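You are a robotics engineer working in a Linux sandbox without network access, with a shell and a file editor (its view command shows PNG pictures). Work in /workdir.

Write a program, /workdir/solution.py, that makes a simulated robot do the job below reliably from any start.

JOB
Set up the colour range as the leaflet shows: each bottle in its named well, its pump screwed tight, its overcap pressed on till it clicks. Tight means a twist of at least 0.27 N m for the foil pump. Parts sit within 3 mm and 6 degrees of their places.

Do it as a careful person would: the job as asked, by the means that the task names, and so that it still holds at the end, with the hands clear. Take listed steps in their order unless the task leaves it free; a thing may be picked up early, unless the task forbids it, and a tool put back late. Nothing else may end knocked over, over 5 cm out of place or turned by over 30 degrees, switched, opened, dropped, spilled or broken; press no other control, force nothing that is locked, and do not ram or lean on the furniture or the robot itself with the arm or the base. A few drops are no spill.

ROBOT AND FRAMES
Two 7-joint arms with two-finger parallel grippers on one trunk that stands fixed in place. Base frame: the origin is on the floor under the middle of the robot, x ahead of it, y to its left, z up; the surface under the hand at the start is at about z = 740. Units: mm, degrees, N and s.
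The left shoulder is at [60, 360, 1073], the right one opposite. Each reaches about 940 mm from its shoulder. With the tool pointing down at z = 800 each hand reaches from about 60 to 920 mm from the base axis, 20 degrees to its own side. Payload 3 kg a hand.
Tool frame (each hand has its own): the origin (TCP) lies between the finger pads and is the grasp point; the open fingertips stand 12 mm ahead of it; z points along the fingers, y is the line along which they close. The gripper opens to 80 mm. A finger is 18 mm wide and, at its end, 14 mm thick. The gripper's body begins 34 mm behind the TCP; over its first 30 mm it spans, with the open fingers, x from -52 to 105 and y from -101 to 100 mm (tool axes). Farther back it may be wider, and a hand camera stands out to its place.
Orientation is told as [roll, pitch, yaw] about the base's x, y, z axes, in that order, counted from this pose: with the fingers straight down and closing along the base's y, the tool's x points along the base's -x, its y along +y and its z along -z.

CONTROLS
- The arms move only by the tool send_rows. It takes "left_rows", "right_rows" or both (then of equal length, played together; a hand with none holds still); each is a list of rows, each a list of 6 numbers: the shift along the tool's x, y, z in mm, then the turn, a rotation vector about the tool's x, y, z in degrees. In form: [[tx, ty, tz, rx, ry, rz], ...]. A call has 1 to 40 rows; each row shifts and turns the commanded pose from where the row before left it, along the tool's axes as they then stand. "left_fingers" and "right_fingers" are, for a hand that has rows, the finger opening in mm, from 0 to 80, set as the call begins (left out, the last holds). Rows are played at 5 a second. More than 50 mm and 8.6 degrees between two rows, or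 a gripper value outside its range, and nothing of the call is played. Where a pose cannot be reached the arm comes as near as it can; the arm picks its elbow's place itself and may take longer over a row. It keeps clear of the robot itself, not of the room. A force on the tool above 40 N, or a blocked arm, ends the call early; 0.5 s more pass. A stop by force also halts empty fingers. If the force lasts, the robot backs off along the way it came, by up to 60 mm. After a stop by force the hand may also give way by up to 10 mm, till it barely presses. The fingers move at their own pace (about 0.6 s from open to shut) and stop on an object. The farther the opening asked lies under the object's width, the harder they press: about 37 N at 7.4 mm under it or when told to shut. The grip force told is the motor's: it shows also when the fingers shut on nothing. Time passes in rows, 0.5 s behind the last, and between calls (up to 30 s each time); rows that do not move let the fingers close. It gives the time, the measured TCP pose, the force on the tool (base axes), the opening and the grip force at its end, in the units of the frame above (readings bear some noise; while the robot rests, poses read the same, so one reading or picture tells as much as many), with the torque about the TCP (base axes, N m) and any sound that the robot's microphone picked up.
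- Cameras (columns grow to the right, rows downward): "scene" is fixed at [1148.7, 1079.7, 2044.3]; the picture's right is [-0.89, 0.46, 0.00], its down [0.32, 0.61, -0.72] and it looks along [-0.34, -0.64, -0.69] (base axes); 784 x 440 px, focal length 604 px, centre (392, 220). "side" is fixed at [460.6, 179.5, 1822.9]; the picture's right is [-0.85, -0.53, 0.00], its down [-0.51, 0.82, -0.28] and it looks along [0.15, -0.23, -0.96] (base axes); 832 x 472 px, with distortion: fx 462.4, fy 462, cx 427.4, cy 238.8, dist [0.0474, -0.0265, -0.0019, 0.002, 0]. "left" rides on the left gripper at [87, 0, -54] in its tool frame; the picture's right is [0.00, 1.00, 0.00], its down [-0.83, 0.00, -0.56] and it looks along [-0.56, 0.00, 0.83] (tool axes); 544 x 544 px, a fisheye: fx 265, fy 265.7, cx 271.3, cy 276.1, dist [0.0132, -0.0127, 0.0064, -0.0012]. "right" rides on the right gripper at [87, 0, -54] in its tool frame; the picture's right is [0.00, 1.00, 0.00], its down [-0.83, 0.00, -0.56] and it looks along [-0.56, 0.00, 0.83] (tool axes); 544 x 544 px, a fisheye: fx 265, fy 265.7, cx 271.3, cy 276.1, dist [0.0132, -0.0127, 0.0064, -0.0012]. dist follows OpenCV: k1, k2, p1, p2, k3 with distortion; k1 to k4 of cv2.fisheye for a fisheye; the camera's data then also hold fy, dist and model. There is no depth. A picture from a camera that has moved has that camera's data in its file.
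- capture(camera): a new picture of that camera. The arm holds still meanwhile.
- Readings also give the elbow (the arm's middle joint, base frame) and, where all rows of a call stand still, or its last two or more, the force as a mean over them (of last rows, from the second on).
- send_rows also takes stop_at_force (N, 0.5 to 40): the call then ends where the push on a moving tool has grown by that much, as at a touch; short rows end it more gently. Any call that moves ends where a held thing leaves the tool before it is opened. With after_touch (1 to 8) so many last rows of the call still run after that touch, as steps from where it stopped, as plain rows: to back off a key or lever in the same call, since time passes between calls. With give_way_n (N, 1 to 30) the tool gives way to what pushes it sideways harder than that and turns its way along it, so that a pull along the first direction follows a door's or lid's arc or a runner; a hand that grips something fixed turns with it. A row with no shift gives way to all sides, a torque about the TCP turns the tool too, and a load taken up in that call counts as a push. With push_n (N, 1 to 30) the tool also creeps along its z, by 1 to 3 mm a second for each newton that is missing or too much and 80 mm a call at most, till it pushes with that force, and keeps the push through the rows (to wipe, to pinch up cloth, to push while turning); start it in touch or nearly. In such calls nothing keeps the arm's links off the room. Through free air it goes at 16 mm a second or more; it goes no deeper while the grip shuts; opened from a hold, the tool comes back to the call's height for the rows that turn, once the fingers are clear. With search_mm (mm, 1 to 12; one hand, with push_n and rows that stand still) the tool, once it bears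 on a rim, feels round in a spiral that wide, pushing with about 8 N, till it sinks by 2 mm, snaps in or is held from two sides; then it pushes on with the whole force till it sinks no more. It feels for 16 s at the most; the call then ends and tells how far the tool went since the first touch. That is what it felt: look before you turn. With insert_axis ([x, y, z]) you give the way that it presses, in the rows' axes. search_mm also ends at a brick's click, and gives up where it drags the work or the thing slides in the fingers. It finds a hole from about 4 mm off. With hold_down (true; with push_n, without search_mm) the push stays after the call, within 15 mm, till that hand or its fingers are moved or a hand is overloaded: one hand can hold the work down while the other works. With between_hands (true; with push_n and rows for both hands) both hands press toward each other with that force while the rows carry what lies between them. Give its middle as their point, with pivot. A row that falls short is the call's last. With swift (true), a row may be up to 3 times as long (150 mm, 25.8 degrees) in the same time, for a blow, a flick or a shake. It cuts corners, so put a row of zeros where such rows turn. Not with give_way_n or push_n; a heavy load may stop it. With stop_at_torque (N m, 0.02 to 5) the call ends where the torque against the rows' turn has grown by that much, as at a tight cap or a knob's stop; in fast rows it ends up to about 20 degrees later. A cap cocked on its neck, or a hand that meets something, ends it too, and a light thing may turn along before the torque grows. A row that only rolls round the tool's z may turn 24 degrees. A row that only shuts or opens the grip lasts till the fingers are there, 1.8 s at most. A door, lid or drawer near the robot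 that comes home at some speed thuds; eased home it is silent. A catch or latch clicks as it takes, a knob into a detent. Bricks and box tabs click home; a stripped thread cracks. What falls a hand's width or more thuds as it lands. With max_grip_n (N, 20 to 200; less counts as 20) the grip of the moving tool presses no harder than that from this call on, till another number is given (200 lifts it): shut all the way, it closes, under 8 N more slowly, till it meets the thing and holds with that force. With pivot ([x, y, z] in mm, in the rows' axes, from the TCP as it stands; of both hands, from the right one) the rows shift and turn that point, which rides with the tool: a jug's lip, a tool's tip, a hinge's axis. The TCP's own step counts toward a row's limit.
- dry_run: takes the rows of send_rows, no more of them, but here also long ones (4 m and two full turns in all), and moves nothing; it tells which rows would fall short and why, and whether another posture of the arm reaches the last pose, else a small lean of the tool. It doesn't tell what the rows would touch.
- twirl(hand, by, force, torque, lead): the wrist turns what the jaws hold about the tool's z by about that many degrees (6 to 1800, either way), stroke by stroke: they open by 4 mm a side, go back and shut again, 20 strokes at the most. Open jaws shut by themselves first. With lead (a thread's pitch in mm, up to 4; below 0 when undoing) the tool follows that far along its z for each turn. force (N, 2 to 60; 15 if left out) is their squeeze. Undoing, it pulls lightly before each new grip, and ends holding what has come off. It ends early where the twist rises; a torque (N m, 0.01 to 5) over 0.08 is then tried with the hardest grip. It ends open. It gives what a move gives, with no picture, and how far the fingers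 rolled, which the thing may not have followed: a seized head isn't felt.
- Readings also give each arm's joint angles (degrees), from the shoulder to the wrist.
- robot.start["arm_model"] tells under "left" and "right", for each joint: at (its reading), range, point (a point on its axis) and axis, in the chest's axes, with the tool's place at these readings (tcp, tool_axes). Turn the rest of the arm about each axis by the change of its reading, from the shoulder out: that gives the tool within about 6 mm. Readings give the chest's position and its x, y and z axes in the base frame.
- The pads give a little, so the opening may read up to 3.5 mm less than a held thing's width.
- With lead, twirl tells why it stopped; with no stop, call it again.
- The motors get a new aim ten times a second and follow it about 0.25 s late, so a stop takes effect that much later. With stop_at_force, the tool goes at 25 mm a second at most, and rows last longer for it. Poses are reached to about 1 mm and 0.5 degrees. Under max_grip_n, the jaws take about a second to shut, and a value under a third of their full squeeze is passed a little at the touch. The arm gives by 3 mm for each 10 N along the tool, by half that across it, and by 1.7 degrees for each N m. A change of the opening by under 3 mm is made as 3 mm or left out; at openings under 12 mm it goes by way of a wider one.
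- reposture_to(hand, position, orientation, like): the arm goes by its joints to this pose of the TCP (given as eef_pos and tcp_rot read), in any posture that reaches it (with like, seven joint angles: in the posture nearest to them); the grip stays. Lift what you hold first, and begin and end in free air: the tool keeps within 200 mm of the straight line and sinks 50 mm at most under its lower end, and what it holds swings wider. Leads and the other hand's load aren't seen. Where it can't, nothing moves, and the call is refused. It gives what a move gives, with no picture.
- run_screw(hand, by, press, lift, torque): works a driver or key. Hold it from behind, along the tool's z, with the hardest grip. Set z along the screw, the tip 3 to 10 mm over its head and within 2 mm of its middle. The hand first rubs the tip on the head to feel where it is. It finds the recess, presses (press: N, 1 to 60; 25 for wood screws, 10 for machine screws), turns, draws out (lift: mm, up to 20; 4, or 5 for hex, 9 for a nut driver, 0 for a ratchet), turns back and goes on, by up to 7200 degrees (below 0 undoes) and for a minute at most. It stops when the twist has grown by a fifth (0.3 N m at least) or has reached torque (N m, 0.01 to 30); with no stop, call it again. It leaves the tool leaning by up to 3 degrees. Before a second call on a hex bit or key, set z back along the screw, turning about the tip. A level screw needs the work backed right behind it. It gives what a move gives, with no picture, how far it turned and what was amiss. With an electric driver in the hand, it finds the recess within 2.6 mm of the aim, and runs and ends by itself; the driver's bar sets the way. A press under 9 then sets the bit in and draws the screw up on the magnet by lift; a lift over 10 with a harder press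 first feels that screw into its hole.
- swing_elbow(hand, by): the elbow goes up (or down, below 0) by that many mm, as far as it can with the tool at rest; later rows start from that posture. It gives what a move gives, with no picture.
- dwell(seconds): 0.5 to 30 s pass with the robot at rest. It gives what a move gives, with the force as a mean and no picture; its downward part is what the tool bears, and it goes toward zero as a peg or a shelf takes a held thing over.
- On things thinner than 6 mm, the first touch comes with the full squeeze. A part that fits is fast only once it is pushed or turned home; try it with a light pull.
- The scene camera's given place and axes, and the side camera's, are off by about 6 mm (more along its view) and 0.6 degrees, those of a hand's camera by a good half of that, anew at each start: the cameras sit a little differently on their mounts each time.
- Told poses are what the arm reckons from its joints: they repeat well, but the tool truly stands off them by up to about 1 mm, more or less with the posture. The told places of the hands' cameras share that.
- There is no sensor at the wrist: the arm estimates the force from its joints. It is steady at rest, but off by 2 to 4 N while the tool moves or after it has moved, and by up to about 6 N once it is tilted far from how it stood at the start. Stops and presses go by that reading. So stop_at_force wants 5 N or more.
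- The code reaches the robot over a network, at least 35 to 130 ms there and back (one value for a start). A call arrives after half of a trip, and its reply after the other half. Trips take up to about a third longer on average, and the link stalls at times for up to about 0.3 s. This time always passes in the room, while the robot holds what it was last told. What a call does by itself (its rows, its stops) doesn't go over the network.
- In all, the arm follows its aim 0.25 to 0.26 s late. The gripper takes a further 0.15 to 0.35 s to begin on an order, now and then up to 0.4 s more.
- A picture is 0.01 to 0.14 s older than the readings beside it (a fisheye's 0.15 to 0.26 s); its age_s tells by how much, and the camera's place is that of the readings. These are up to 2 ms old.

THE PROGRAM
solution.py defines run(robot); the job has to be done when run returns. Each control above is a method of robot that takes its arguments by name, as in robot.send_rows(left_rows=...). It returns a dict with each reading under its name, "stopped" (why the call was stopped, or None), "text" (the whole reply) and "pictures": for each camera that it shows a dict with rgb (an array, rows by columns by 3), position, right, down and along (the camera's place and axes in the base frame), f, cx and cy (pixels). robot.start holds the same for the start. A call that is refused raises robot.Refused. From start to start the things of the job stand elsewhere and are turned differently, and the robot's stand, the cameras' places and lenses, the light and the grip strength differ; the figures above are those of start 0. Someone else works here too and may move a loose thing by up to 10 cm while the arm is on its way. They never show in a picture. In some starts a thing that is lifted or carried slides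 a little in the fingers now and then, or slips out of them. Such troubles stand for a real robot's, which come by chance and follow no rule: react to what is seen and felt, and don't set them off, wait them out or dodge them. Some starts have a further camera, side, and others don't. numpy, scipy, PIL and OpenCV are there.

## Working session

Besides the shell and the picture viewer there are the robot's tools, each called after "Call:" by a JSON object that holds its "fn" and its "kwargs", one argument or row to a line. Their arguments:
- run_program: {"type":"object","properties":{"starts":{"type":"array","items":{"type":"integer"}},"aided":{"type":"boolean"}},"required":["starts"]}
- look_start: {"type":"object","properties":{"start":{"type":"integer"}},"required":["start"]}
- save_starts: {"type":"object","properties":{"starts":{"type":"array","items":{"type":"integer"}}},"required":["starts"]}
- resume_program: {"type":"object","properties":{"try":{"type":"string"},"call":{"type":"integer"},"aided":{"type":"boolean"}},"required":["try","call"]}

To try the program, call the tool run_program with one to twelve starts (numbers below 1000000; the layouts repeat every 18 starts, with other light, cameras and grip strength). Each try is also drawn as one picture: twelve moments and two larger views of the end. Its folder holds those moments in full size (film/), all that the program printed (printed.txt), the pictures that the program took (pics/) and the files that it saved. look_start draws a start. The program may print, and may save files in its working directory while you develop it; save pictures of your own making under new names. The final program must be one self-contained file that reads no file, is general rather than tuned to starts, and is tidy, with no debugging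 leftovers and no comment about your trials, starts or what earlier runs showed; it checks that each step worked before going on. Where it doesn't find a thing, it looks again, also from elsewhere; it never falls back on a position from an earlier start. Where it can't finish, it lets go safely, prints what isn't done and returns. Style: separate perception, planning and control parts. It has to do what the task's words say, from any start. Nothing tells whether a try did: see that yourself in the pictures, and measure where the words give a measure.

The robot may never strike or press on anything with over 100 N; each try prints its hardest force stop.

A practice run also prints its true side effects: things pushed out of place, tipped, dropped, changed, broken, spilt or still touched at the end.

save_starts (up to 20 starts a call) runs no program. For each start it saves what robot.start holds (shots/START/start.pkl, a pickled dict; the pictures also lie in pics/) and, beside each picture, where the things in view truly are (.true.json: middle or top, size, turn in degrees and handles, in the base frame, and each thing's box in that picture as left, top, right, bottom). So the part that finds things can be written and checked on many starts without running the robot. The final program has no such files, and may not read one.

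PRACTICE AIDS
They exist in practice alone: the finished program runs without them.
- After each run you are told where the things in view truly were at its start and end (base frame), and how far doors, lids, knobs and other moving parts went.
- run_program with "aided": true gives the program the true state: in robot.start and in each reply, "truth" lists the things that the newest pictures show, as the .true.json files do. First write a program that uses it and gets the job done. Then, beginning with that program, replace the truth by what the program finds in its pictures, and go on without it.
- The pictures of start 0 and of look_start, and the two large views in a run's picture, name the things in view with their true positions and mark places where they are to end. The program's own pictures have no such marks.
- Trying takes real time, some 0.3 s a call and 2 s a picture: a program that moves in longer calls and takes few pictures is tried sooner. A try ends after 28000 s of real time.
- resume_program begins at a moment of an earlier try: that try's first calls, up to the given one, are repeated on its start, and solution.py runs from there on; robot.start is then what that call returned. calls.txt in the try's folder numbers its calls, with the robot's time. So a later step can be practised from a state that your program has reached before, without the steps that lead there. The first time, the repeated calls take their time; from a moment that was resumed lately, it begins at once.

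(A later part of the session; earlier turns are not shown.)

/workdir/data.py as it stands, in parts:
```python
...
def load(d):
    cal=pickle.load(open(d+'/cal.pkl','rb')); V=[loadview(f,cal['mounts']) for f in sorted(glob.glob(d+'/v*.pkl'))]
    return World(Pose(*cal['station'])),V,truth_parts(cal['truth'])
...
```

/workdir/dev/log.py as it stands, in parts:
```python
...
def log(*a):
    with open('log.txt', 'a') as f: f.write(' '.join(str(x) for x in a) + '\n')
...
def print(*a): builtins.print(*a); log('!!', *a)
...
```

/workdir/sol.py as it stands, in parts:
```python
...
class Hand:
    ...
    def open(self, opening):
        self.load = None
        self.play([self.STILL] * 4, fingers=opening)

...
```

View /workdir/v/stuck.png

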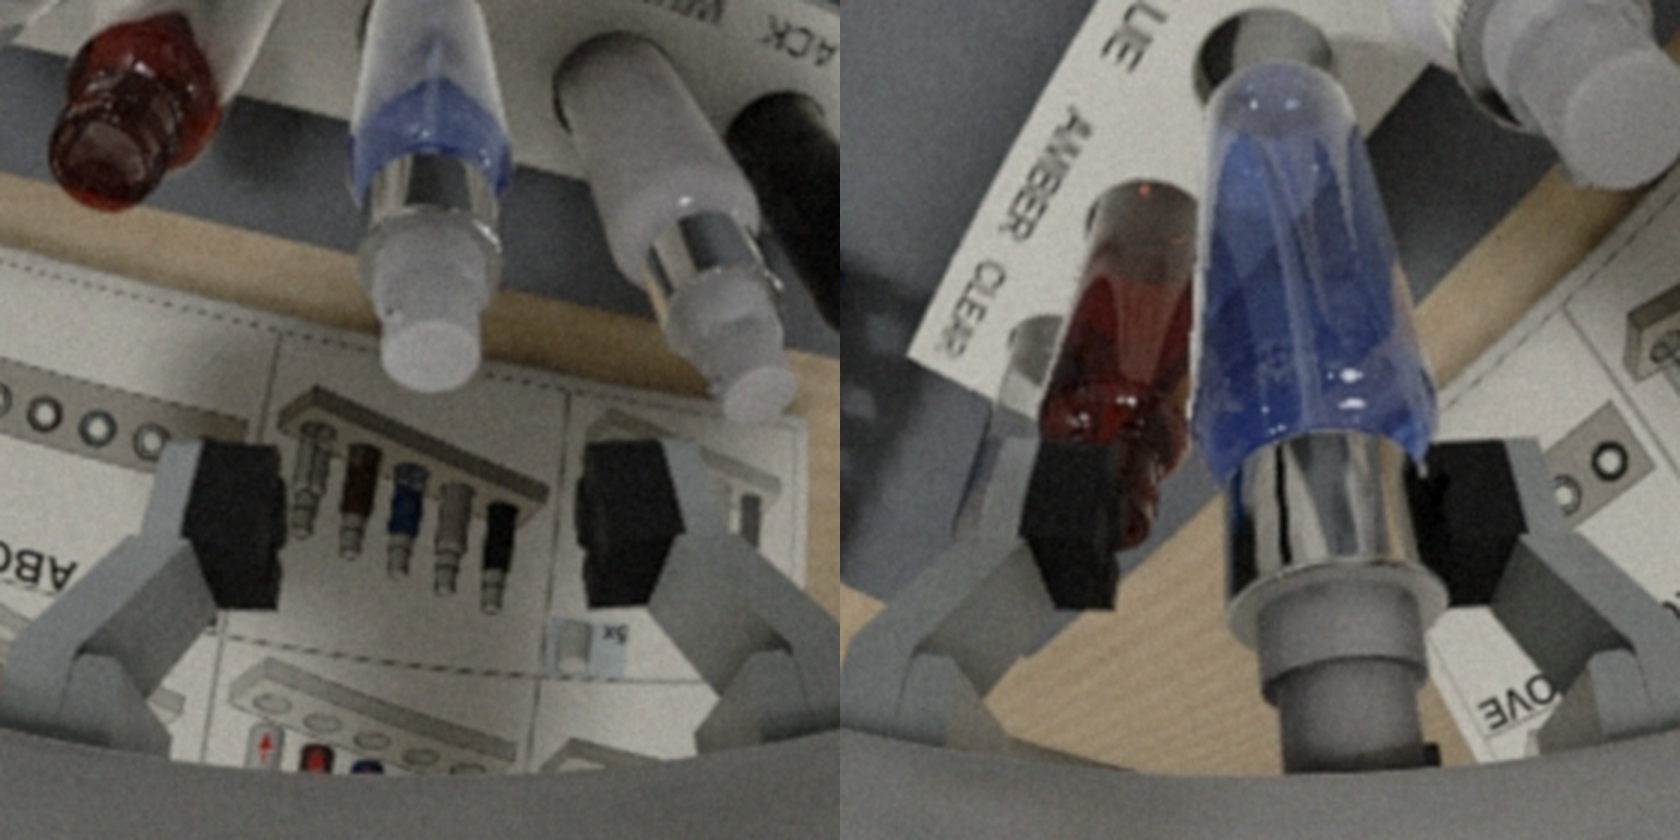

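```bash
cd /workdir && cat > scr.py <<'E'
import re,sys,ast,numpy as np
def rows(path):
    tag=None
    for n,l in enumerate(open(path),1):
        if l.startswith('>'): tag=l.strip('> \n'); 
        m=re.match(r"\s+(\d+) ([lr]) (\S+) (\{.*?\})? ?t ([\d.]+) p (\[.*?\]) r \[(.*?)\] q7 (\S+) F (\[.*?\]) Tz (\S+) w (\S+) g (\S+) pump (\[.*?\]) bottle (\[.*?\]) yaw (\S+) tilt (\S+) rel (\S+)(.*)",l)
        if m: yield dict(n=n,tag=tag,call=int(m[1]),side=m[2],rows=m[3],opt=ast.literal_eval(m[4]) if m[4] else {},p=eval(m[6]),r=[float(x) for x in m[7].split()],q7=int(m[8]),F=eval(m[9]),w=float(m[11]),g=float(m[12]),pump=eval(m[13]),yaw=float(m[15]),tilt=int(m[16]),rel=float(m[17]),more=m[18])
if __name__=='__main__':
  for d in sys.argv[1:]:
    last=None;prev=None;lim=False
    for r in rows(f'runs/{d}/log.txt'):
        if r['tag']!=last: print('\n',d,r['tag'],r['side'],end=': '); last=r['tag']
        lim|='limit' in r['more'] or 'out of reach' in r['more']
        if r['opt'].get('n')==200: print(f"[grip d{r['p'][2]-r['pump'][2]:.1f} w{r['w']} g{r['g']:.0f} q{r['q7']}",end=' '); lim=False
        if r['opt'].get('fingers',0)>30 and prev and prev['w']<30: print(f"open d{r['p'][2]-r['pump'][2]:.1f} q{r['q7']}{' LIM' if lim else ''} tilt{r['tilt']}]",end=' ')
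        prev=r
E
python scr.py 028_start7 028_start0 028_start4
```

```text
 028_start7 screw black l: [grip d52.5 w26.5 g41 q89 open d52.9 q-176 tilt0] [grip d52.5 w26.0 g42 q90 open d52.9 q-174 tilt0] [grip d52.5 w26.5 g42 q92 open d52.4 q15 tilt1] 
 028_start7 screw white l: [grip d52.7 w26.4 g42 q95 open d53.5 q-171 tilt0] [grip d52.8 w25.9 g43 q97 open d54.0 q-170 tilt0] [grip d52.2 w26.4 g41 q98 open d51.6 q21 tilt0] 
 028_start7 screw blue r: [grip d52.1 w26.2 g41 q34 open d51.4 q119 LIM tilt0] [grip d50.3 w26.6 g42 q26 open d50.1 q118 LIM tilt0] [grip d49.4 w27.2 g43 q18 open d50.6 q118 LIM tilt0] [grip d50.7 w26.5 g41 q-30 open d51.8 q119 LIM tilt0] [grip d51.8 w26.3 g41 q-21 open d52.3 q119 LIM tilt0] [grip d51.5 w26.0 g41 q-22 open d51.4 q64 tilt0] 
 028_start7 screw amber r: 
 028_start7 screw clear r: 
 028_start7 screw amber r: [grip d52.4 w26.1 g42 q17 open d52.7 q119 LIM tilt0] [grip d51.3 w26.3 g41 q11 open d50.4 q119 LIM tilt0] [grip d51.3 w26.0 g42 q5 open d50.8 q119 LIM tilt0] [grip d50.8 w26.4 g41 q0 open d50.0 q119 LIM tilt0] [grip d51.5 w26.4 g42 q-2 open d50.8 q84 tilt0] 
 028_start7 screw clear r: [grip d52.5 w26.2 g42 q40 open d53.8 q119 LIM tilt0] [grip d51.5 w25.9 g42 q-23 open d54.2 q119 LIM tilt0] [grip d50.7 w27.1 g42 q-21 open d52.7 q118 LIM tilt0] [grip d51.5 w26.5 g42 q-22 open d51.1 q118 LIM tilt0] [grip d51.2 w26.1 g41 q15 open d50.8 q107 tilt0] 
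 028_start0 screw black l: [grip d52.5 w26.4 g36 q89 open d52.8 q-175 tilt0] [grip d52.6 w26.4 g36 q89 open d53.2 q-174 tilt0] [grip d52.2 w26.7 g36 q90 open d50.4 q12 tilt3] 
 028_start0 screw white r: [grip d50.8 w26.0 g36 q103 open d52.0 q-180 tilt0] [grip d51.9 w26.0 g36 q103 open d52.2 q-180 tilt0] [grip d52.2 w26.0 g37 q104 open d51.3 q27 tilt0] 
 028_start0 screw blue r: [grip d53.0 w26.0 g36 q4 open d51.8 q119 LIM tilt0] [grip d51.1 w27.0 g37 q-2 open d47.2 q118 LIM tilt4] [grip d48.1 w26.7 g37 q-8 open d47.5 q118 LIM tilt3] [grip d47.7 w26.7 g37 q-14 open d48.0 q119 LIM tilt3] [grip d47.8 w26.7 g37 q-36 open d47.6 q118 LIM tilt3] [grip d48.7 w26.4 g37 q-31 open d47.1 q118 LIM tilt3] [grip d48.0 w26.4 g37 q-33 open d47.4 q118 LIM tilt3] [grip d47.7 w26.4 g37 q-32 open d47.5 q57 tilt4] 
 028_start4 screw black l: [grip d52.3 w26.6 g34 q90 open d52.1 q-172 tilt0] [grip d52.3 w26.6 g33 q91 open d51.9 q-170 tilt0] [grip d52.2 w26.2 g33 q92 open d51.6 q-169 tilt0] [grip d52.3 w26.2 g33 q94 open d50.9 q19 tilt0] 
 028_start4 screw white r: 
 028_start4 screw blue r: 
 028_start4 screw amber r: [grip d52.6 w27.2 g34 q-36 open d52.6 q110 tilt0] [grip d52.5 w26.2 g33 q-36 open d52.9 q110 tilt0] [grip d51.5 w26.9 g34 q-36 open d52.7 q109 tilt0] [grip d52.7 w26.6 g34 q-37 open d51.8 q108 tilt0] [grip d53.9 w26.2 g33 q-38 open d51.6 q36 tilt0] 
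 028_start4 screw clear r: [grip d51.9 w26.9 g34 q-55 open d51.4 q74 tilt0] [grip d52.6 w26.2 g34 q-55 open d53.6 q73 tilt0] [grip d51.9 w27.2 g34 q-56 open d52.5 q72 tilt0] [grip d51.9 w26.6 g34 q-57 open d50.6 q72 tilt0] [grip d51.9 w26.9 g34 q-58 open d52.0 q20 tilt0] 
 028_start4 screw white r: 
 028_start4 screw blue r: [grip d52.2 w26.6 g34 q54 open d48.6 q119 LIM tilt0] [grip d50.2 w26.9 g33 q31 open d46.5 q118 LIM tilt4] [grip d47.3 w26.2 g34 q14 open d46.9 q119 LIM tilt2] [grip d47.4 w26.2 g34 q-37 open d47.0 q119 LIM tilt2] [grip d47.0 w26.6 g34 q-26 open d47.1 q119 LIM tilt3] [grip d47.3 w26.6 g33 q-29 open d47.0 q119 LIM tilt3] [grip d47.0 w26.6 g34 q-29 open d46.8 q119 LIM tilt2] [grip d46.4 w26.6 g34 q-29 open d46.3 q119 LIM tilt3] 
 028_start4 screw white r: 
 028_start4 screw blue r: 
 028_start4 screw white r: 
```

```bash
cd /workdir && sed -n '484,500p' runs/028_start0/log.txt | cut -c1-150; sed -n '541,571p' runs/028_start0/log.txt | cut -c1-120; python -c "
import pickle,numpy as np
s=pickle.load(open('shots/0/start.pkl','rb')); print(s['arm_model']['right']['range']); print(np.round(s['arm_model']['right']['axis'],2)); print(np.round(s['arm_model']['right']['tool_axes'],2))"
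```

```text
>> screw white
   519 r 1  t 742.2 p [756.8, 36.0, 953.5] r [   0.   15. -180.] q7 -139 F [1.9, 0.5, -0.9] Tz 0.19 w 40.6 g 0.1 pump [756.0, 35.0, 835.0] bottle [756
   520 r 26  t 747.9 p [330.0, -430.2, 1189.2] r [-0. -0. -0.] q7 -9 F [0.7, 1.5, 0.3] Tz 0.14 w 40.6 g 0.1 pump [637.0, -426.0, 829.0] bottle [755.0,
   522 l 24 {'fingers': 41.0} t 753.4 p [758.6, 36.5, 951.6] r [ 0. -0. 78.] q7 103 F [-0.7, -1.7, 1.3] Tz 0.03 w 40.9 g 0.1 pump [756.0, 35.0, 835.0]
   pic 86 left
   stack white 2 moved [-0.5, -0.5] q 0.22 true-err [0.3, -0.4, 0.5] tilt 0 yaw 152.0
   525 l 4  t 756.1 p [758.2, 35.3, 907.4] r [ 0. -0. 78.] q7 103 F [-1.2, 0.0, 0.8] Tz 0.19 w 40.9 g 0.1 pump [756.0, 35.0, 835.0] bottle [756.0, 35.
   526 l 5 {'force': 7.0} t 757.7 p [757.6, 34.7, 886.7] r [ 0. -0. 78.] q7 103 F [-1.2, 0.8, 0.9] Tz 0.1 w 40.9 g 0.0 pump [756.0, 35.0, 835.0] bottl
   527 l 4 {'n': 20.0, 'fingers': 0.0} t 759.9 p [757.6, 34.7, 886.8] r [ 0. -0. 78.] q7 103 F [-1.2, 0.7, 0.9] Tz 0.09 w 26.4 g 18.5 pump [757.0, 34.
   528 l 4 {'n': 200.0, 'fingers': 0.0} t 761.2 p [757.6, 34.7, 886.8] r [ 0. -0. 78.] q7 103 F [-1.3, 0.7, 0.9] Tz 0.1 w 26.0 g 36.2 pump [757.0, 34.
   529 l 4  t 762.6 p [756.9, 34.5, 886.6] r [-0. -0. 78.] q7 104 F [-3.3, 1.2, 14.9] Tz 0.15 w 26.0 g 36.6 pump [757.0, 34.0, 835.0] bottle [756.0, 3
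   530 l 4  t 764.0 p [756.8, 34.2, 886.5] r [-1. -0. 78.] q7 104 F [-5.2, 3.1, 28.1] Tz 0.09 w 26.0 g 36.2 pump [757.0, 34.0, 835.0] bottle [757.0, 3
   531 l 2  t 764.9 p [756.4, 34.2, 886.5] r [-1.  0. 78.] q7 104 F [-0.5, 0.8, 30.3] Tz 0.09 w 26.0 g 36.1 pump [756.0, 34.0, 835.0] bottle [756.0, 3
   532 l 2  t 765.9 p [755.9, 34.5, 886.6] r [-1.  0. 78.] q7 104 F [0.6, 0.2, 32.7] Tz 0.08 w 26.0 g 36.2 pump [756.0, 34.0, 835.0] bottle [756.0, 34
   533 l 10  t 768.5 p [754.9, 32.2, 885.4] r [  1.  -1. -72.] q7 -37 F [0.3, -1.1, 30.5] Tz 0.0 w 26.0 g 36.5 pump [755.0, 33.0, 834.0] bottle [755.0
   534 l 2  t 769.5 p [754.8, 32.9, 885.2] r [  1.  -1. -72.] q7 -37 F [0.7, -2.7, 33.6] Tz 0.02 w 26.0 g 35.9 pump [755.0, 34.0, 834.0] bottle [755.0
   535 l 10  t 772.0 p [754.3, 34.3, 883.9] r [ -0.   1. 139.] q7 -179 F [-2.8, -1.7, 33.4] Tz -0.03 w 26.0 g 36.5 pump [755.0, 34.0, 833.0] bottle [7
> fit_pump blue
>> pick T(pump@[637.3, -325.2, 887.0]ax[0.0, 0.0, 1.0] -> [755.0, -31.2, 893.5] right phi 0 cost 3.9)
   577 l 1  t 829.7 p [755.2, 35.1, 946.6] r [-0.  0. -4.] q7 26 F [0.6, -1.2, 0.5] Tz 0.08 w 40.9 g 0.1  
   578 l 24  t 835.3 p [330.2, 468.9, 1190.4] r [ 0. -0.  0.] q7 -16 F [-0.6, -0.7, 3.8] Tz 0.05 w 40.9 g 0.0  
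   580 r 14 {'fingers': 41.0} t 838.7 p [637.9, -325.4, 945.2] r [ 0.  0. 90.] q7 -89 F [0.4, 0.0, 0.6] Tz 0.14 w 40.6 g
   pic 88 right
   refit pump@[636.8, -325.9, 887.0]ax[0.0, 0.0, 1.0] moved [-0.5, -0.7, 0.0] q 0.24 true-err [-0.2, 0.1, 0.0] tilt 0 ya
   583 r 3  t 841.3 p [637.8, -326.5, 911.0] r [ 0.  0. 90.] q7 -89 F [0.7, 0.7, 2.1] Tz 0.22 w 40.6 g 0.1  
   pic 89 right
   refit pump@[636.8, -325.9, 887.0]ax[0.0, 0.0, 1.0] moved [0.0, 0.0, 0.0] q 0.24 true-err [-0.2, 0.1, 0.0] tilt 0 yaw 
   586 r 1  t 843.5 p [637.7, -326.5, 907.1] r [ 0.  0. 90.] q7 -89 F [-0.8, 0.0, 1.8] Tz 0.16 w 40.6 g 0.1  
   587 r 7 {'force': 7.0} t 845.4 p [637.2, -326.2, 881.2] r [ 0.  0. 90.] q7 -90 F [1.2, 1.5, -0.4] Tz 0.26 w 40.6 g 0.
   588 r 4 {'n': 20.0, 'fingers': 0.0} t 847.6 p [637.2, -326.2, 881.2] r [ 0.  0. 90.] q7 -90 F [1.2, 1.6, -0.4] Tz 0.2
   589 r 4 {'n': 200.0, 'fingers': 0.0} t 849.0 p [637.2, -326.2, 881.2] r [ 0.  0. 90.] q7 -90 F [1.2, 1.5, -0.4] Tz 0.
   590 r 11  t 851.7 p [637.4, -326.0, 1002.7] r [ 0.  0. 90.] q7 -88 F [1.9, 0.7, -1.1] Tz 0.29 w 26.7 g 36.6 true-err 
>> insert blue
   592 r 2  t 852.8 p [637.0, -326.2, 1033.5] r [ 0.  0. 90.] q7 -87 F [1.1, -0.6, 0.0] Tz 0.25 w 26.7 g 35.8 true-err [
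   593 r 11  t 855.6 p [754.8, -31.3, 1034.4] r [ -0.   0. 150.] q7 -124 F [3.1, 0.1, 0.6] Tz 0.25 w 26.7 g 35.9 true-er
   pic 90 right
   held pump gain 0.04 moved [-2.9, 0.0, 2.8] swung 1.8 before true-err [0.4, 0.1, -0.1] tilt 0 yaw -30.0 after true-err
   596 r 2  t 858.8 p [754.5, -31.1, 1013.1] r [ -0.   0. 150.] q7 -123 F [0.7, -0.1, 0.6] Tz 0.16 w 26.7 g 35.7 true-er
   pic 91 right
   stack blue 1 moved [0.6, 2.8] q 0.17 true-err [0.6, 0.6, 0.5] tilt 0 yaw 56.0
   599 r 1  t 861.1 p [756.2, -28.8, 1010.9] r [ -0.   0. 150.] q7 -123 F [1.1, 0.1, 0.4] Tz 0.22 w 26.7 g 36.5 true-err
   600 r 27 {'force': 7.0} t 867.1 p [756.2, -28.6, 888.1] r [ -0.   0. 150.] q7 -122 F [-0.7, -0.5, 2.2] Tz 0.25 w 26.7
>>> work_in blue
>> let_stand blue
   601 r 4 {'fingers': 41.0} t 868.7 p [756.2, -28.6, 888.1] r [ -0.   0. 150.] q7 -122 F [-0.6, -0.4, 1.8] Tz 0.23 w 40
   602 r 4  t 870.1 p [755.8, -28.6, 932.0] r [ -0.   0. 150.] q7 -122 F [-0.8, 1.4, 1.5] Tz 0.11 w 40.6 g 0.0  
   pic 92 right
   stack blue 2 moved [0.0, -0.1] q 0.15 true-err [-0.4, 0.5, 0.5] tilt 0 yaw 56.0
[[-164.0, 164.0], [-99.0, 99.0], [-164.0, 164.0], [6.0, 174.0], [-164.0, 164.0], [-33.0, 179.0], [-209.0, 119.0]]
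[[ 0.    0.    1.  ]
 [-0.1   0.99  0.  ]
 [-0.15 -0.02  0.99]
 [-0.2   0.98 -0.01]
 [ 0.92  0.18 -0.34]
 [-0.19  0.98 -0.  ]
 [ 0.    0.   -1.  ]]
[[-1. -0. -0.]
 [-0.  1.  0.]
 [ 0.  0. -1.]]
```

```bash
cd /workdir && cat src/b2b_contour.py src/b4_looks.py; sed -n 835,853p runs/028_start7/log.txt | cut -c1-220
```

```text
# The exact profile of each shape, as corners (place along the axis, radius) from its foot to its top.
PROFILES = {
    BOTTLE: np.array([(0, 0), (0, 14.5), (0.9, 16.7), (2.4, 17.8), (4.5, 18.2), (95, 18.2), (99, 17.6), (102, 16),
                      (104.5, 13.6), (106, 10.8), (125, 10.8), (125, 8.8), (124, 8.8)]),
    PUMP: np.array([(-102, 0), (-102, 1.9), (0, 1.9), (0, 13.3), (20, 13.3), (20, 9.7), (29.5, 9.7), (29.5, 7.7),
                    (44.5, 7.7), (44.5, 0)]),
    CAP: np.array([(1, 10.3), (0, 10.3), (0, 11.4), (28, 11.4), (28, 0)])}


def hides(part, points, eye):
    """Whether the part's body lies between each point and the eye."""
    sight = points[:, None] + unit(eye - points)[:, None] * np.geomspace(1.5, 250, 34)[:, None] - part.foot
    along = sight @ part.axis
    profile = PROFILES[part.shape][1:-2] if part.shape is BOTTLE else PROFILES[part.shape][1 + (part.shape is CAP):-1]
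    radius = np.interp(along, *profile.T, left=0, right=0)
    return (np.linalg.norm(sight - along[..., None] * part.axis, axis=-1) < radius - 0.3).any(1)


def contour(part, eye, spacing):
    """The edges that the part shows to the eye: points, the short step along the edge at each, and weights."""
    profile = PROFILES[part.shape]
    axes = frame(part.axis, eye - part.foot + 1e-3 * across(part.axis))
    distance, _, height = (eye - part.foot) @ axes
    spans = np.diff(profile, axis=0)
    normals = unit(spans[:, ::-1] * [-1, 1])    # along the axis, and away from it

    def facing(face, along, radius, cosine):
        return normals[face, 0] * (height - along) + normals[face, 1] * (distance * cosine - radius)

    def place(along, radius, angle):
        return np.stack([radius * np.cos(angle), radius * np.sin(angle), along + 0 * angle], -1)

    pieces = []
    for face, span in enumerate(spans):
        along, radius = profile[face]
        if face:
            count = math.ceil(math.tau * radius / spacing)
            angle = (np.arange(count) + 0.5) * math.tau / count
            fronts = sum(facing(f, along, radius, np.cos(angle)) > 0 for f in (face - 1, face))
            crease = 0.5 * (normals[face - 1] @ normals[face] < 0.3)
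            weight = np.choose(fronts, [crease * (part.shape is CAP), 1.0, crease])
            pieces.append((place(along, radius, angle), place(0, math.tau * radius / count, angle + math.pi / 2), weight))
        cosine = -facing(face, along, radius, 0) / (normals[face, 1] * distance + 1e-9)
        if abs(cosine) < 1:
            count = math.ceil(np.linalg.norm(span) / spacing)
            along, radius = (profile[face] + span * (np.arange(count)[:, None] + 0.5) / count).T
            for angle in np.outer([1, -1], np.full(count, math.acos(cosine))):
                pieces.append((place(along, radius, angle), place(*span / count, angle), np.ones(count)))
    points, steps, weights = (np.concatenate(piece) for piece in zip(*pieces))
    points, steps = points @ axes.T + part.foot, steps @ axes.T
    shown = (weights > 0) & ((part.shape is CAP) | ~hides(part, points, eye))
    return points[shown], steps[shown], weights[shown]


class Tracing:
    """A part's contour in some views, to score small moves of it. Other parts hide it, and so does a floor."""

    def __init__(self, part, views, others=(), floor=-np.inf):
        self.part, self.traces = part, []
        for view in views:
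            distance = np.linalg.norm(part.middle - view.pose.p)
            if distance > 470:
                continue
            points, steps, weights = contour(part, view.pose.p, max(1.5, distance / 90))
            pixels = view.project(points)
            shown = view.sees(pixels) & (points[:, 2] > floor)
            for other in [*others, *view.loads]:
                if other is not part and angle_between(other.middle - view.pose.p, part.middle - view.pose.p) < 40:
                    shown &= ~hides(other, points, view.pose.p)
            weights = weights * np.linalg.norm(view.project(points + steps) - pixels, axis=1) * min(1, 200 / distance)
            if shown.sum() > 10:
                self.traces.append((view, points[shown], unit(steps[shown]), weights[shown]))
        self.weights = np.concatenate([[30.0]] + [trace[3] for trace in self.traces])

    def _supports(self, moves, blur):
        supports = [view.support(moves.outer(points), tangents @ np.swapaxes(moves.R, 1, 2), blur)[0]
                    for view, points, tangents, _ in self.traces]
        return np.concatenate([np.zeros((len(moves.p), 1))] + supports, 1).clip(-0.15)

    def score(self, moves, blur):
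        """How well the views bear the contour out after each of the rigid moves, from about 0 to 1."""
        return self._supports(moves, blur) @ self.weights / self.weights.sum()

    def certainty(self):
        """The score along the weaker part of the contour, which a stray edge or two cannot fake."""
        support = self._supports(Pose(np.zeros((1, 3)), np.eye(3)[None]), MEDIUM)[0]
        order = np.argsort(support)
        before = np.cumsum(self.weights[order]) - self.weights[order]
        weaker = order[before < 0.7 * self.weights.sum()]
        return np.average(support[weaker], weights=self.weights[weaker])


def moves_about(pivot, shifts, axis, angles):
    R = turn(axis, angles)
    return Pose(pivot + shifts - R @ pivot, R)


def refit(part, views, reach, others=(), floor=-np.inf):
    """The part, shifted at its own height (and swung, if it lies) to where the views show it; and its certainty."""
    others = [other for other in others if other is not part]
    swing = min(16, reach * (3 if part.shape is CAP else 1)) * part.lying
    for blur, spans, count in ((SOFT, [reach, reach, swing], 9 if reach > 3 else 5), (MEDIUM, [1.2, 1.2, swing / 4], 5)):
        tracing = Tracing(part, views, others, floor)

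        def moves(x):
            return moves_about(part.middle, x * [1, 1, 0], UP, x[:, 2])

        best, _ = climb(lambda x: tracing.score(moves(x), blur), [0, 0, 0], spans, 2, count)
        part = part.carried_by(moves(best[None]).at(0))
    return part, Tracing(part, views, others, floor).certainty()


def refit_stack(well, views, others, floor):
    """How far what stands in a well is to be shifted, as the views show it; and then the certainty of its top part."""
    tracings = [Tracing(part, views, others, floor) for part in well.parts]
    shares = np.array([tracing.weights.sum() for tracing in tracings])

    def score(shifts, blur):
        moves = moves_about(well.floor, shifts, UP, np.zeros(len(shifts)))
        astray = np.linalg.norm(well.parts[0].foot + shifts - well.floor, axis=1) - WELL_PLAY
        return shares @ [tracing.score(moves, blur) for tracing in tracings] / shares.sum() - \
            0.005 * dot(shifts, shifts) - np.maximum(astray, 0)

    shift, _ = climb(lambda shifts: score(shifts, SOFT), [0, 0, 0], [3.5, 3.5, 0], 1, 9)
    shift, _ = climb(lambda shifts: score(shifts, MEDIUM), shift, [1, 1, 0], 3)
    top = well.parts[-1]
    rest = [other for other in others if other is not top]
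    return shift, Tracing(replace(top, foot=top.foot + shift), views, rest, floor).certainty()


def refit_held(held, views):
    """A held part, slid and swung between the fingers to where the views show it; and the certainty gained by that."""
    views = [view.from_tool() for view in views]
    sideways, before = np.array([0.0, 1.0, 0.0]), Tracing(held, views).certainty()

    def moves(x):
        return moves_about(np.zeros(3), x * [1, 0, 1], sideways, x[:, 1])

    for blur, spans, count in ((SOFT, [11, 16, 11], 19), (MEDIUM, [1.5, 1.5, 1.5], 5)):
        tracing = Tracing(held, views)
        best, _ = climb(lambda x: tracing.score(moves(x), blur) - 0.006 * np.linalg.norm(x, axis=1), [0, 0, 0], spans, 2, count)
        held = held.carried_by(moves(best[None]).at(0))
    return held, Tracing(held, views).certainty() - before


# Each bottle's look against the plinth's white: how milky it is, and how much redder than blue.
TINTS = {"black": (0.07, 0.05), "white": (0.62, 0.0), "blue": (0.26, -0.7), "amber": (0.06, 0.5), "clear": (0.36, 0.0)}


def white_point(world, views):
    spots = world.station.outer(grid([27], np.linspace(-155, 155, 15), [0]))
    pixels = [view.project(spots) for view in views]
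    return np.median(np.vstack([view.sample(view.rgb, at)[view.sees(at)] for view, at in zip(views, pixels)]), 0)


def tint_misfit(bottle, views, white):
    """How unlike each colour of the range the bottle looks."""
    colours = []
    for view in views:
        sideways = unit(np.cross(bottle.axis, bottle.middle - view.pose.p))
        pixels = view.project(bottle.point(np.linspace(10, 80, 8))[:, None] + np.outer([-9, -4, 4, 9], sideways))
        if np.linalg.norm(bottle.middle - view.pose.p) < 470:
            colours.append(view.sample(view.rgb, pixels)[view.sees(pixels)] / white)
    red, _, blue = np.vstack(colours).T
    milky = np.quantile(np.minimum(red, blue) - 1.5 * np.maximum(red - blue, 0), 0.35)
    redness = math.log(np.median(red) / np.median(blue))
    return np.array([(3 * (max(milky, 0.05) - m)) ** 2 + (2 * (redness - r)) ** 2 for m, r in map(TINTS.get, WELL_NAMES)])


def name_bottles(world):
    """Shares out the colours that are not yet in the wells among the loose bottles."""
    bottles = world.all_loose(BOTTLE)
    free = [i for i, well in enumerate(world.wells) if not well.has(BOTTLE)]
    if bottles:
        for row, column in zip(*linear_sum_assignment([bottle.tints[free] for bottle in bottles])):
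            bottles[row].colour = WELL_NAMES[free[column]]


def openness(cap, view):
    """How much darker than the wall an overcap's far end looks: an open end shows one wall less."""
    ray = cap.middle - view.pose.p
    onward = cap.axis * np.sign(dot(ray, cap.axis))
    sideways = unit(np.cross(onward, ray))
    below = np.cross(sideways, onward)
    below *= np.sign(dot(below, ray))
    spread = np.linspace(-7.5, 7.5, 11)[:, None, None]
    chord, depth = cap.middle + 13.5 * onward + spread * sideways, np.sqrt(10.3 ** 2 - spread ** 2) * below
    grey = view.rgb.astype(np.float32).mean(2)
    mouth = view.sample(grey, view.project(chord + depth * np.linspace(-0.3, 0.55, 4)[:, None]))
    wall = view.sample(grey, view.project(chord + depth - onward * np.linspace(2.5, 6, 4)[:, None]))
    ground = view.sample(grey, view.project(cap.point(np.linspace(2, 26, 7))[:, None] + np.outer([-15, 15], sideways)))
    return np.clip(np.median((wall - mouth).mean(1)) / max(np.median(wall) - np.median(ground), 15), -0.15, 0.4)


def foot_is_open(cap, views):
    """Above 0 if a lying overcap's foot looks more open than its top; 0 unless both ends were seen."""
    votes = {-1: [], 1: []}
    for view in views:
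        ray = cap.middle - view.pose.p
        slant = dot(unit(ray), cap.axis)
        if 0.2 < abs(slant) < 0.62 and np.linalg.norm(ray) < 330 and view.sees(view.project(cap.hulls()[0])).all():
            votes[int(np.sign(slant))].append(openness(cap, view))
    return np.median(votes[-1]) - np.median(votes[1]) if all(votes.values()) else 0.0
>> pick T(overcap@[424.9, 87.2, 761.5]ax[-0.91, -0.41, -0.0] -> [604.6, 34.8, 902.0] left phi -45 cost 4.3)
   853 l 11 {'fingers': 37.0} t 1252.0 p [420.2, 84.6, 928.7] r [  -0.   45. -156.] q7 -48 F [-0.3, 0.6, 0.6] Tz -0.06 w 37.5 g 0.2  
   pic 96 left
   refit overcap@[425.6, 88.0, 761.5]ax[-0.91, -0.41, 0.0] moved [0.7, 0.8, 0.0] q 0.47 true-err [0.6, 1.0, 0.5] tilt 90 yaw 25.0
   856 l 12  t 1256.4 p [422.3, 85.6, 796.4] r [  -0.   45. -156.] q7 -26 F [2.3, 1.0, 1.0] Tz -0.11 w 37.5 g 0.1  
   pic 97 left
   refit overcap@[425.8, 87.2, 761.5]ax[-0.9, -0.43, 0.0] moved [0.3, -0.8, 0.0] q 0.54 true-err [0.8, 0.2, 0.5] tilt 90 yaw 25.0
   859 l 1  t 1258.5 p [421.6, 85.2, 793.0] r [  -0.   45. -155.] q7 -25 F [1.6, 1.1, 1.3] Tz -0.03 w 37.5 g 0.0  
   860 l 7 {'force': 7.0} t 1260.4 p [421.7, 84.9, 766.4] r [  -0.   45. -155.] q7 -21 F [2.1, 1.2, 0.4] Tz 0.38 w 37.5 g 0.0  
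   861 l 4 {'n': 20.0, 'fingers': 0.0} t 1262.8 p [421.8, 84.9, 766.5] r [  -0.   45. -155.] q7 -21 F [2.0, 1.2, 0.5] Tz 0.36 w 22.1 g 17.0  
   862 l 2  t 1263.7 p [421.6, 85.2, 786.2] r [  -0.   45. -155.] q7 -24 F [1.5, 0.8, 0.0] Tz 0.2 w 22.1 g 16.9 true-err [0.8, 0.2, 0.2] tilt 89 yaw 57.0 
>> insert white
   864 l 7  t 1265.8 p [421.6, 85.2, 933.1] r [  -0.   45. -155.] q7 -49 F [0.7, 2.1, 0.4] Tz 0.04 w 22.1 g 17.5 true-err [0.8, 0.2, 0.1] tilt 89 yaw 54.0 
   865 l 16  t 1269.6 p [605.0, 40.0, 965.6] r [  0. -46. -90.] q7 -116 F [-0.7, 2.7, -0.1] Tz -0.13 w 22.1 g 17.0 true-err [0.0, -0.0, 0.0] tilt 1 yaw 91.0 
   pic 98 left
   held overcap gain 0.26 moved [1.7, 0.0, 4.3] swung 0.8 before true-err [-0.1, 0.5, 3.6] tilt 0 yaw 90.0 after true-err [-0.1, -1.4, -0.6] 
   868 l 2  t 1272.2 p [604.3, 41.6, 946.0] r [ -0. -44. -90.] q7 -117 F [0.2, 2.3, 1.3] Tz -0.06 w 22.1 g 16.6 true-err [0.3, -2.2, 0.0] tilt 1 yaw 90.0 
   pic 99 left
   stack white 2 moved [1.5, 0.9] q 0.09 true-err [0.2, 0.6, 0.5] tilt 0 yaw 119.0
```

```bash
cd /workdir && cat src/b1_view.py | sed -n 1,75p; cat src/b2_parts.py; cat data.py
```

```text
# ======================================================================================
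# Perception: pictures, the station, the cameras' mounts, and the parts
# ======================================================================================

class View:
    """A picture with its camera. Of a hand's camera, it also knows what the hand itself hides."""

    def __init__(self, picture, tool=None, opening=80.0, load=None):
        self.rgb = np.ascontiguousarray(picture["rgb"])
        axes = np.array([picture["right"], picture["down"], picture["along"]], float).T
        self.told = Pose(np.array(picture["position"], float), Rotation.from_matrix(axes).as_matrix())
        self.pose = self.told
        self.tool = tool
        self.loads = [] if load is None else [load.carried_by(tool)]
        self.focal = np.array([picture["f"], picture.get("fy", picture["f"])])
        self.centre = np.array([picture["cx"], picture["cy"]])
        self.fisheye = picture.get("model") == "fisheye"
        self.distortion = np.array(picture.get("dist", np.zeros(5)), float)
        self.valid = self._unhidden(opening)
        self._edges = {}

    def mounted(self, error):
        """The camera's pose, given how it is shifted (mm) and turned (degrees) on its mount."""
        return Pose(self.told.outer(error[:3]), self.told.R @ Rotation.from_rotvec(error[3:], degrees=True).as_matrix())

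    def from_tool(self):
        """The same view, told in the tool's frame, with nothing held in the way."""
        view = copy.copy(self)
        view.pose, view.loads = Pose(self.tool.inner(self.pose.p), self.tool.R.T @ self.pose.R), []
        return view

    def project(self, points, pose=None):
        local = (self.pose if pose is None else pose).inner(points)
        x, y, z, k = local[..., 0], local[..., 1], local[..., 2], self.distortion
        if self.fisheye:
            off_axis = np.hypot(x, y) + 1e-9
            angle = np.arctan2(off_axis, z)
            square = np.minimum(angle * angle, 2.5)
            scale = angle * (1 + square * (k[0] + square * (k[1] + square * (k[2] + square * k[3])))) / off_axis
        else:
            z = np.maximum(z, 1.0)
            square = np.minimum((x * x + y * y) / (z * z), 1.5)
            scale = (1 + square * (k[0] + square * k[1])) / z
        return np.stack([x * scale, y * scale], -1) * self.focal + self.centre

    def _unhidden(self, opening):
        valid = np.full(self.rgb.shape[:2], 1, np.uint8)
        if self.fisheye:
            rim = ndimage.binary_opening(self.rgb.max(2) < 6, iterations=2, border_value=1)
            rows, columns = np.indices(valid.shape)
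            valid[rim & (np.hypot(columns - self.centre[0], rows - self.centre[1]) > 270)] = 0
            valid = cv2.erode(valid, np.ones((9, 9), np.uint8))
        if self.tool is not None:
            for block in finger_blocks(opening):
                corners = self.project(self.tool.outer(grid(*block)))
                cv2.fillConvexPoly(valid, cv2.convexHull(corners.astype(np.int32)), 0)
            palm = self.project(self.tool.outer(grid([20], np.linspace(-200, 200, 41), [-33])))
            cv2.fillPoly(valid, [np.vstack([palm, [[900, 900], [-400, 900]]]).astype(np.int32)], 0)
            valid = cv2.erode(valid, np.ones((11, 11), np.uint8))
        valid[[0, -1]] = 0
        valid[:, [0, -1]] = 0
        return valid

    def sees(self, pixels):
        cells = np.rint(pixels).astype(np.intp)
        height, width = self.valid.shape
        return self.valid[np.clip(cells[..., 1], 0, height - 1), np.clip(cells[..., 0], 0, width - 1)] > 0

    @staticmethod
    def sample(image, pixels):
        """The image's values at pixel places of any shape."""
        flat = pixels.reshape(-1, 2).astype(np.float32)
        block = np.zeros((-(-len(flat) // 1024) * 1024, 2), np.float32)


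# Circles on each shape that show as edges: place along the axis, radius, and the way its face looks (0: any).
RIMS = {"bottle": ((0.5, 18.2, -1), (125, 10.8, 0)),
        "pump": ((0, 13.5, -1), (21, 13.2, 1), (44, 7.8, 1)),
        "overcap": ((0, 11.4, 0), (28, 11.2, 0))}
SHARP, MEDIUM, SOFT = 0.8, 1.1, 1.7


def outline(shape, feet, axes, eye, spacing):
    """The edges that the shape shows to the eye at each of many poses: points, tangents and weights."""
    feet, axes = feet[:, None], axes[:, None]
    depth = dot(feet - eye, axes)
    offset = feet - eye - depth[..., None] * axes
    away, distance = unit(offset), np.linalg.norm(offset, axis=-1) + 1e-6
    sideways = np.cross(axes, away)
    pieces = []
    for a, b, ra, rb in shape.sections:
        count = max(1, round((b - a) / spacing * (0.4 if ra < 3 else 1)))
        share = (np.arange(count) + 0.5) / count
        along, radius, slope = a + share * (b - a), ra + share * (rb - ra), (rb - ra) / (b - a)
        cosine = (slope * (depth + along) - radius) / distance
        sine = np.sqrt(np.clip(1 - cosine ** 2, 0, 1))
        weight = np.minimum(1, 3 * sine) * np.minimum(1, 1.5 * distance / np.hypot(distance, depth + along))
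        for sign in (1, -1):
            out = np.clip(cosine, -1, 1)[..., None] * away + sign * sine[..., None] * sideways
            pieces.append((feet + along[:, None] * axes + radius[:, None] * out, axes + slope * out, weight))
    for along, radius, facing in RIMS.get(shape.name, ()):
        count = max(6, round(math.tau * radius / spacing))
        angle = (np.arange(count) + 0.5) * math.tau / count
        out = np.cos(angle)[:, None] * away + np.sin(angle)[:, None] * sideways
        wall_shows = distance * np.cos(angle) + radius < 0
        face_shows = (facing or along - shape.top / 2) * (depth + along) < 0
        weight = np.where(wall_shows != face_shows, 1.0, 0.4 * (face_shows | (facing == 0)))
        pieces.append((feet + along * axes + radius * out, np.cross(axes, out), weight))
    return [np.concatenate(piece, 1) for piece in zip(*pieces)]


def supports(shape, feet, axes, views, spacing=5.0, blur=SOFT):
    """For each pose and each point of the outline: how well the views bear it out, and how much they weigh."""
    axes = np.broadcast_to(axes, feet.shape)
    middles = feet + axes * shape.top / 2
    count = outline(shape, feet[:1], axes[:1], np.zeros(3), spacing)[2].shape[1]
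    total, weight = np.zeros((len(feet), count)), np.full((len(feet), count), 0.3)
    for view in views:
        distance = np.linalg.norm(middles - view.pose.p, axis=1)
        near = np.flatnonzero(distance < 470)
        near = near[view.sees(view.project(middles[near]))]
        if len(near):
            points, tangents, weights = outline(shape, feet[near], axes[near], view.pose.p, spacing)
            support, seen = view.support(points, tangents, blur)
            weights = weights * seen * np.minimum(300 / distance[near, None], 3) ** 2
            total[near] += weights * np.maximum(support, -0.15)
            weight[near] += weights
    return total / weight, weight


def evidence(*arguments, **options):
    """How well the views bear out a shape at each pose, from about 0 to 1."""
    support, weight = supports(*arguments, **options)
    return (support * weight).sum(1) / weight.sum(1)


def climb(score, start, spans, rounds=4, count=5):
    """The best point of ever finer grids round the start, and its score."""
    best, spans = np.array(start, float), np.array(spans, float)
    for _ in range(rounds):
        points = best + grid(*(np.linspace(-span, span, count if span else 1) for span in spans))
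        scores = score(points)
        best, spans = points[scores.argmax()], spans * 0.55
    return best, scores.max()


def resting(world, shape, lying, places):
    """Feet and axes of parts at rest; each row of places is the middle's x and y, and the axis's bearing."""
    middles = np.c_[places[:, :2], np.zeros(len(places))]
    if not lying:
        return middles + world.ground(middles)[:, None] * UP, np.tile(UP, (len(places), 1))
    axes = heading(places[:, 2])
    return middles + (world.ground(middles) + shape.radius)[:, None] * UP - axes * shape.top / 2, axes


def at_rest(world, shape, lying, place):
    (foot,), (axis,) = resting(world, shape, lying, np.array([place], float))
    return Part(shape, foot, axis)


def peaks(scores, size, count):
    """Indices of the highest local maxima."""
    tops = np.argwhere(scores == ndimage.maximum_filter(scores, size))
    return tops[np.argsort(-scores[tuple(tops.T)])[:count]]


def candidates(world, shape, lying, views, area):
    """Rough places (x, y, bearing) within an area of the station where the views suggest such a part."""
    cell = 3.5
    xs, ys = np.arange(area.x0, area.x1, cell), np.arange(area.y0, area.y1, cell)
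    local = grid(xs, ys, [0])
    spots = world.station.outer(local)
    free = TABLE.holds(local) & ~RACK.holds(local) & ~world.under_leaflet(spots)
    for part in world.parts:
        free &= part.distance(spots) > part.shape.radius
    if not lying:
        scores = np.zeros(len(spots))
        scores[free] = evidence(shape, *resting(world, shape, False, spots[free]), views, shape.top / 5, SOFT)
        return spots.reshape(len(xs), len(ys), 3)[tuple(peaks(scores.reshape(len(xs), -1), 9, 14).T)]
    # A lying part shows as two parallel edges: score thin slices of its longest section, then add them up along it.
    a, b, radius, _ = max(shape.sections, key=lambda section: section[1] - section[0])
    piece = Shape("slice", ((-1, 1, radius, radius),))
    middles = spots[free] * [1, 1, 0] + (world.ground(spots[free]) + shape.radius)[:, None] * UP
    bearings = np.arange(0, 180, 7.5 if b - a > 50 else 15)
    maps, sides = [], np.zeros((len(spots), 2), np.float32)
    for angle in bearings:
        sides[free] = supports(piece, middles, heading(angle) @ world.station.R.T, views, blur=SOFT)[0]
        steps = np.linspace(-0.45, 0.45, 21)[:, None] * (b - a) / cell * heading(angle)[:2]
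        kernel = np.histogram2d(*steps.T, bins=[np.arange(-15.5, 16)] * 2)[0] / len(steps)
        maps.append(cv2.filter2D(sides.reshape(len(xs), len(ys), 2), -1, kernel).min(-1))
    k, i, j = peaks(np.array(maps), (3, 5, 5), 400).T
    flips, slides = grid((0, 180), np.linspace(-0.3, 0.3, 9) * (b - a) + (shape.top - a - b) / 2).T
    angles = bearings[k, None] + flips + bearing(world.station.R[:, 0])
    places = np.dstack([(spots[i * len(ys) + j, None] + heading(angles) * slides[:, None])[..., :2], angles])
    scores = evidence(shape, *resting(world, shape, True, places.reshape(-1, 3)), views, 9, SOFT).reshape(len(k), -1)
    places, chosen = places[np.arange(len(k)), scores.argmax(1)], []
    for place in places[np.argsort(-scores.max(1))]:
        if sum(np.linalg.norm(place[:2] - other[:2]) < 15 for other in chosen) < 2:
            chosen.append(place)
    return chosen[:24]


def find_parts(world, shape, lying, views, area, most):
    """So many parts at the most, not yet known, that lie or stand in the area, with their certainty; the surest first."""
    def score(places):
        return evidence(shape, *resting(world, shape, lying, places), views, 9, SOFT)

    fits, found = [], []
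    for place in candidates(world, shape, lying, views, area):
        place, _ = climb(score, place, [5, 5, (25 if shape is CAP else 7) * lying], 3)
        fits.append(refit(at_rest(world, shape, lying, place), views, 3.0, world.parts))
    for part, certainty in sorted(fits, key=lambda fit: -fit[1]):
        if not any(part.overlaps(other) for other in world.parts + [fit[0] for fit in found]):
            found.append((part, certainty))
    return found[:most]
from sol import *
import pickle,glob,time
from PIL import Image
np.set_printoptions(precision=1,suppress=True,linewidth=200)
SH={'display bottle':BOTTLE,'foil pump':PUMP,'pump overcap':CAP}
def truth_parts(T):
    out=[];nb=0
    for t in T:
        shape=SH.get(t['name'])
        if shape is None: continue
        c=np.array(t['centre'],float)+[0,0,.5]; axis=UP.copy() if t['tilt']<45 else -heading(t['yaw']) if shape is CAP else heading(90.*round(t['yaw']/90)%180*-1+90+(t['yaw']+45)%90-45)
        out.append(Part(shape,c-axis*(-36 if shape is PUMP else shape.top/2),axis))
        if shape is BOTTLE: out[-1].colour=WELL_NAMES[nb%5]; nb+=1
    return out
def loadview(f,mounts=None):
    r=pickle.load(open(f,'rb')); r['rgb']=np.array(Image.open(f[:-4]+'.png')); v=View(r,Pose(*r['tool']),r['width'])
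    v.pose=v.mounted((mounts or r['mounts'])[r['side']]); v.rec=r; v.tag=r['tag']; v.side=r['side']; return v
def load(d):
    cal=pickle.load(open(d+'/cal.pkl','rb')); V=[loadview(f,cal['mounts']) for f in sorted(glob.glob(d+'/v*.pkl'))]
    return World(Pose(*cal['station'])),V,truth_parts(cal['truth'])
def crop(v,P,half=26,n=130,up=None):
    """virtual pinhole view looking at P; half-width in mm at P"""
    z=unit(P-v.pose.p); R=frame(z,np.cross(z,UP if up is None else up)); g=np.linspace(-half,half,n)
    X,Y=np.meshgrid(g,g); pts=P+X[...,None]*R[:,0]+Y[...,None]*R[:,1]
    uv=v.project(pts).astype(np.float32); return cv2.remap(v.rgb,uv,None,cv2.INTER_CUBIC)
def sheet(ims,cols,f='v/a.png'):
    ims=list(ims)+[ims[0]*0]*(-len(ims)%cols)
    Image.fromarray(np.vstack([np.hstack(ims[i:i+cols]) for i in range(0,len(ims),cols)]).astype(np.uint8)).save(f)
RUNS=sorted(glob.glob('runs/019_start*'))
def overlay(v,part,half=80,n=400,spacing=3,gain=1.5,centre=None,up=None):
    P=part.middle if centre is None else centre
    z=unit(P-v.pose.p); R=frame(z,np.cross(z,UP if up is None else up)); im=crop(v,P,half,n,up).astype(float); im=np.clip((im-np.median(im))*gain+110,0,255).astype(np.uint8)
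    pts,_,w=contour(part,v.pose.p,spacing); w=w[None]; q=(pts-v.pose.p)@R; q=q[:,:2]/q[:,2:]*np.linalg.norm(P-v.pose.p)
    for (x,y),k in zip((q+half)/(2*half)*(n-1),w[0]):
        if k>0.05: cv2.circle(im,(int(round(x)),int(round(y))),1,(255,0,0) if k>0.7 else (0,255,0),-1)
    return im
def tparts(T):
    """true parts; axis from tilt/yaw only for upright or lying ones"""
    out=[]
    for t in T:
        shape=SH.get(t['name'])
        if shape is None: continue
        c=np.array(t['centre'],float); z=t['foot_top_z']
        if t['tilt']<20:
            foot=np.array([c[0],c[1],c[2]+{BOTTLE:-62,PUMP:36,CAP:-14}[shape]]); p=Part(shape,foot)
        else: p=truth_parts([t])[0]
        p.t=t; out.append(p)
    return out
def views(d,nums): return [loadview(f'{d}/v{n:03d}.pkl') for n in nums]
def nearest(v,shape,P=None):
    P=v.tool.p if P is None else P
    return min((p for p in tparts(v.rec['truth']) if p.shape is shape),key=lambda p:np.linalg.norm(p.middle[:2]-P[:2]))
```

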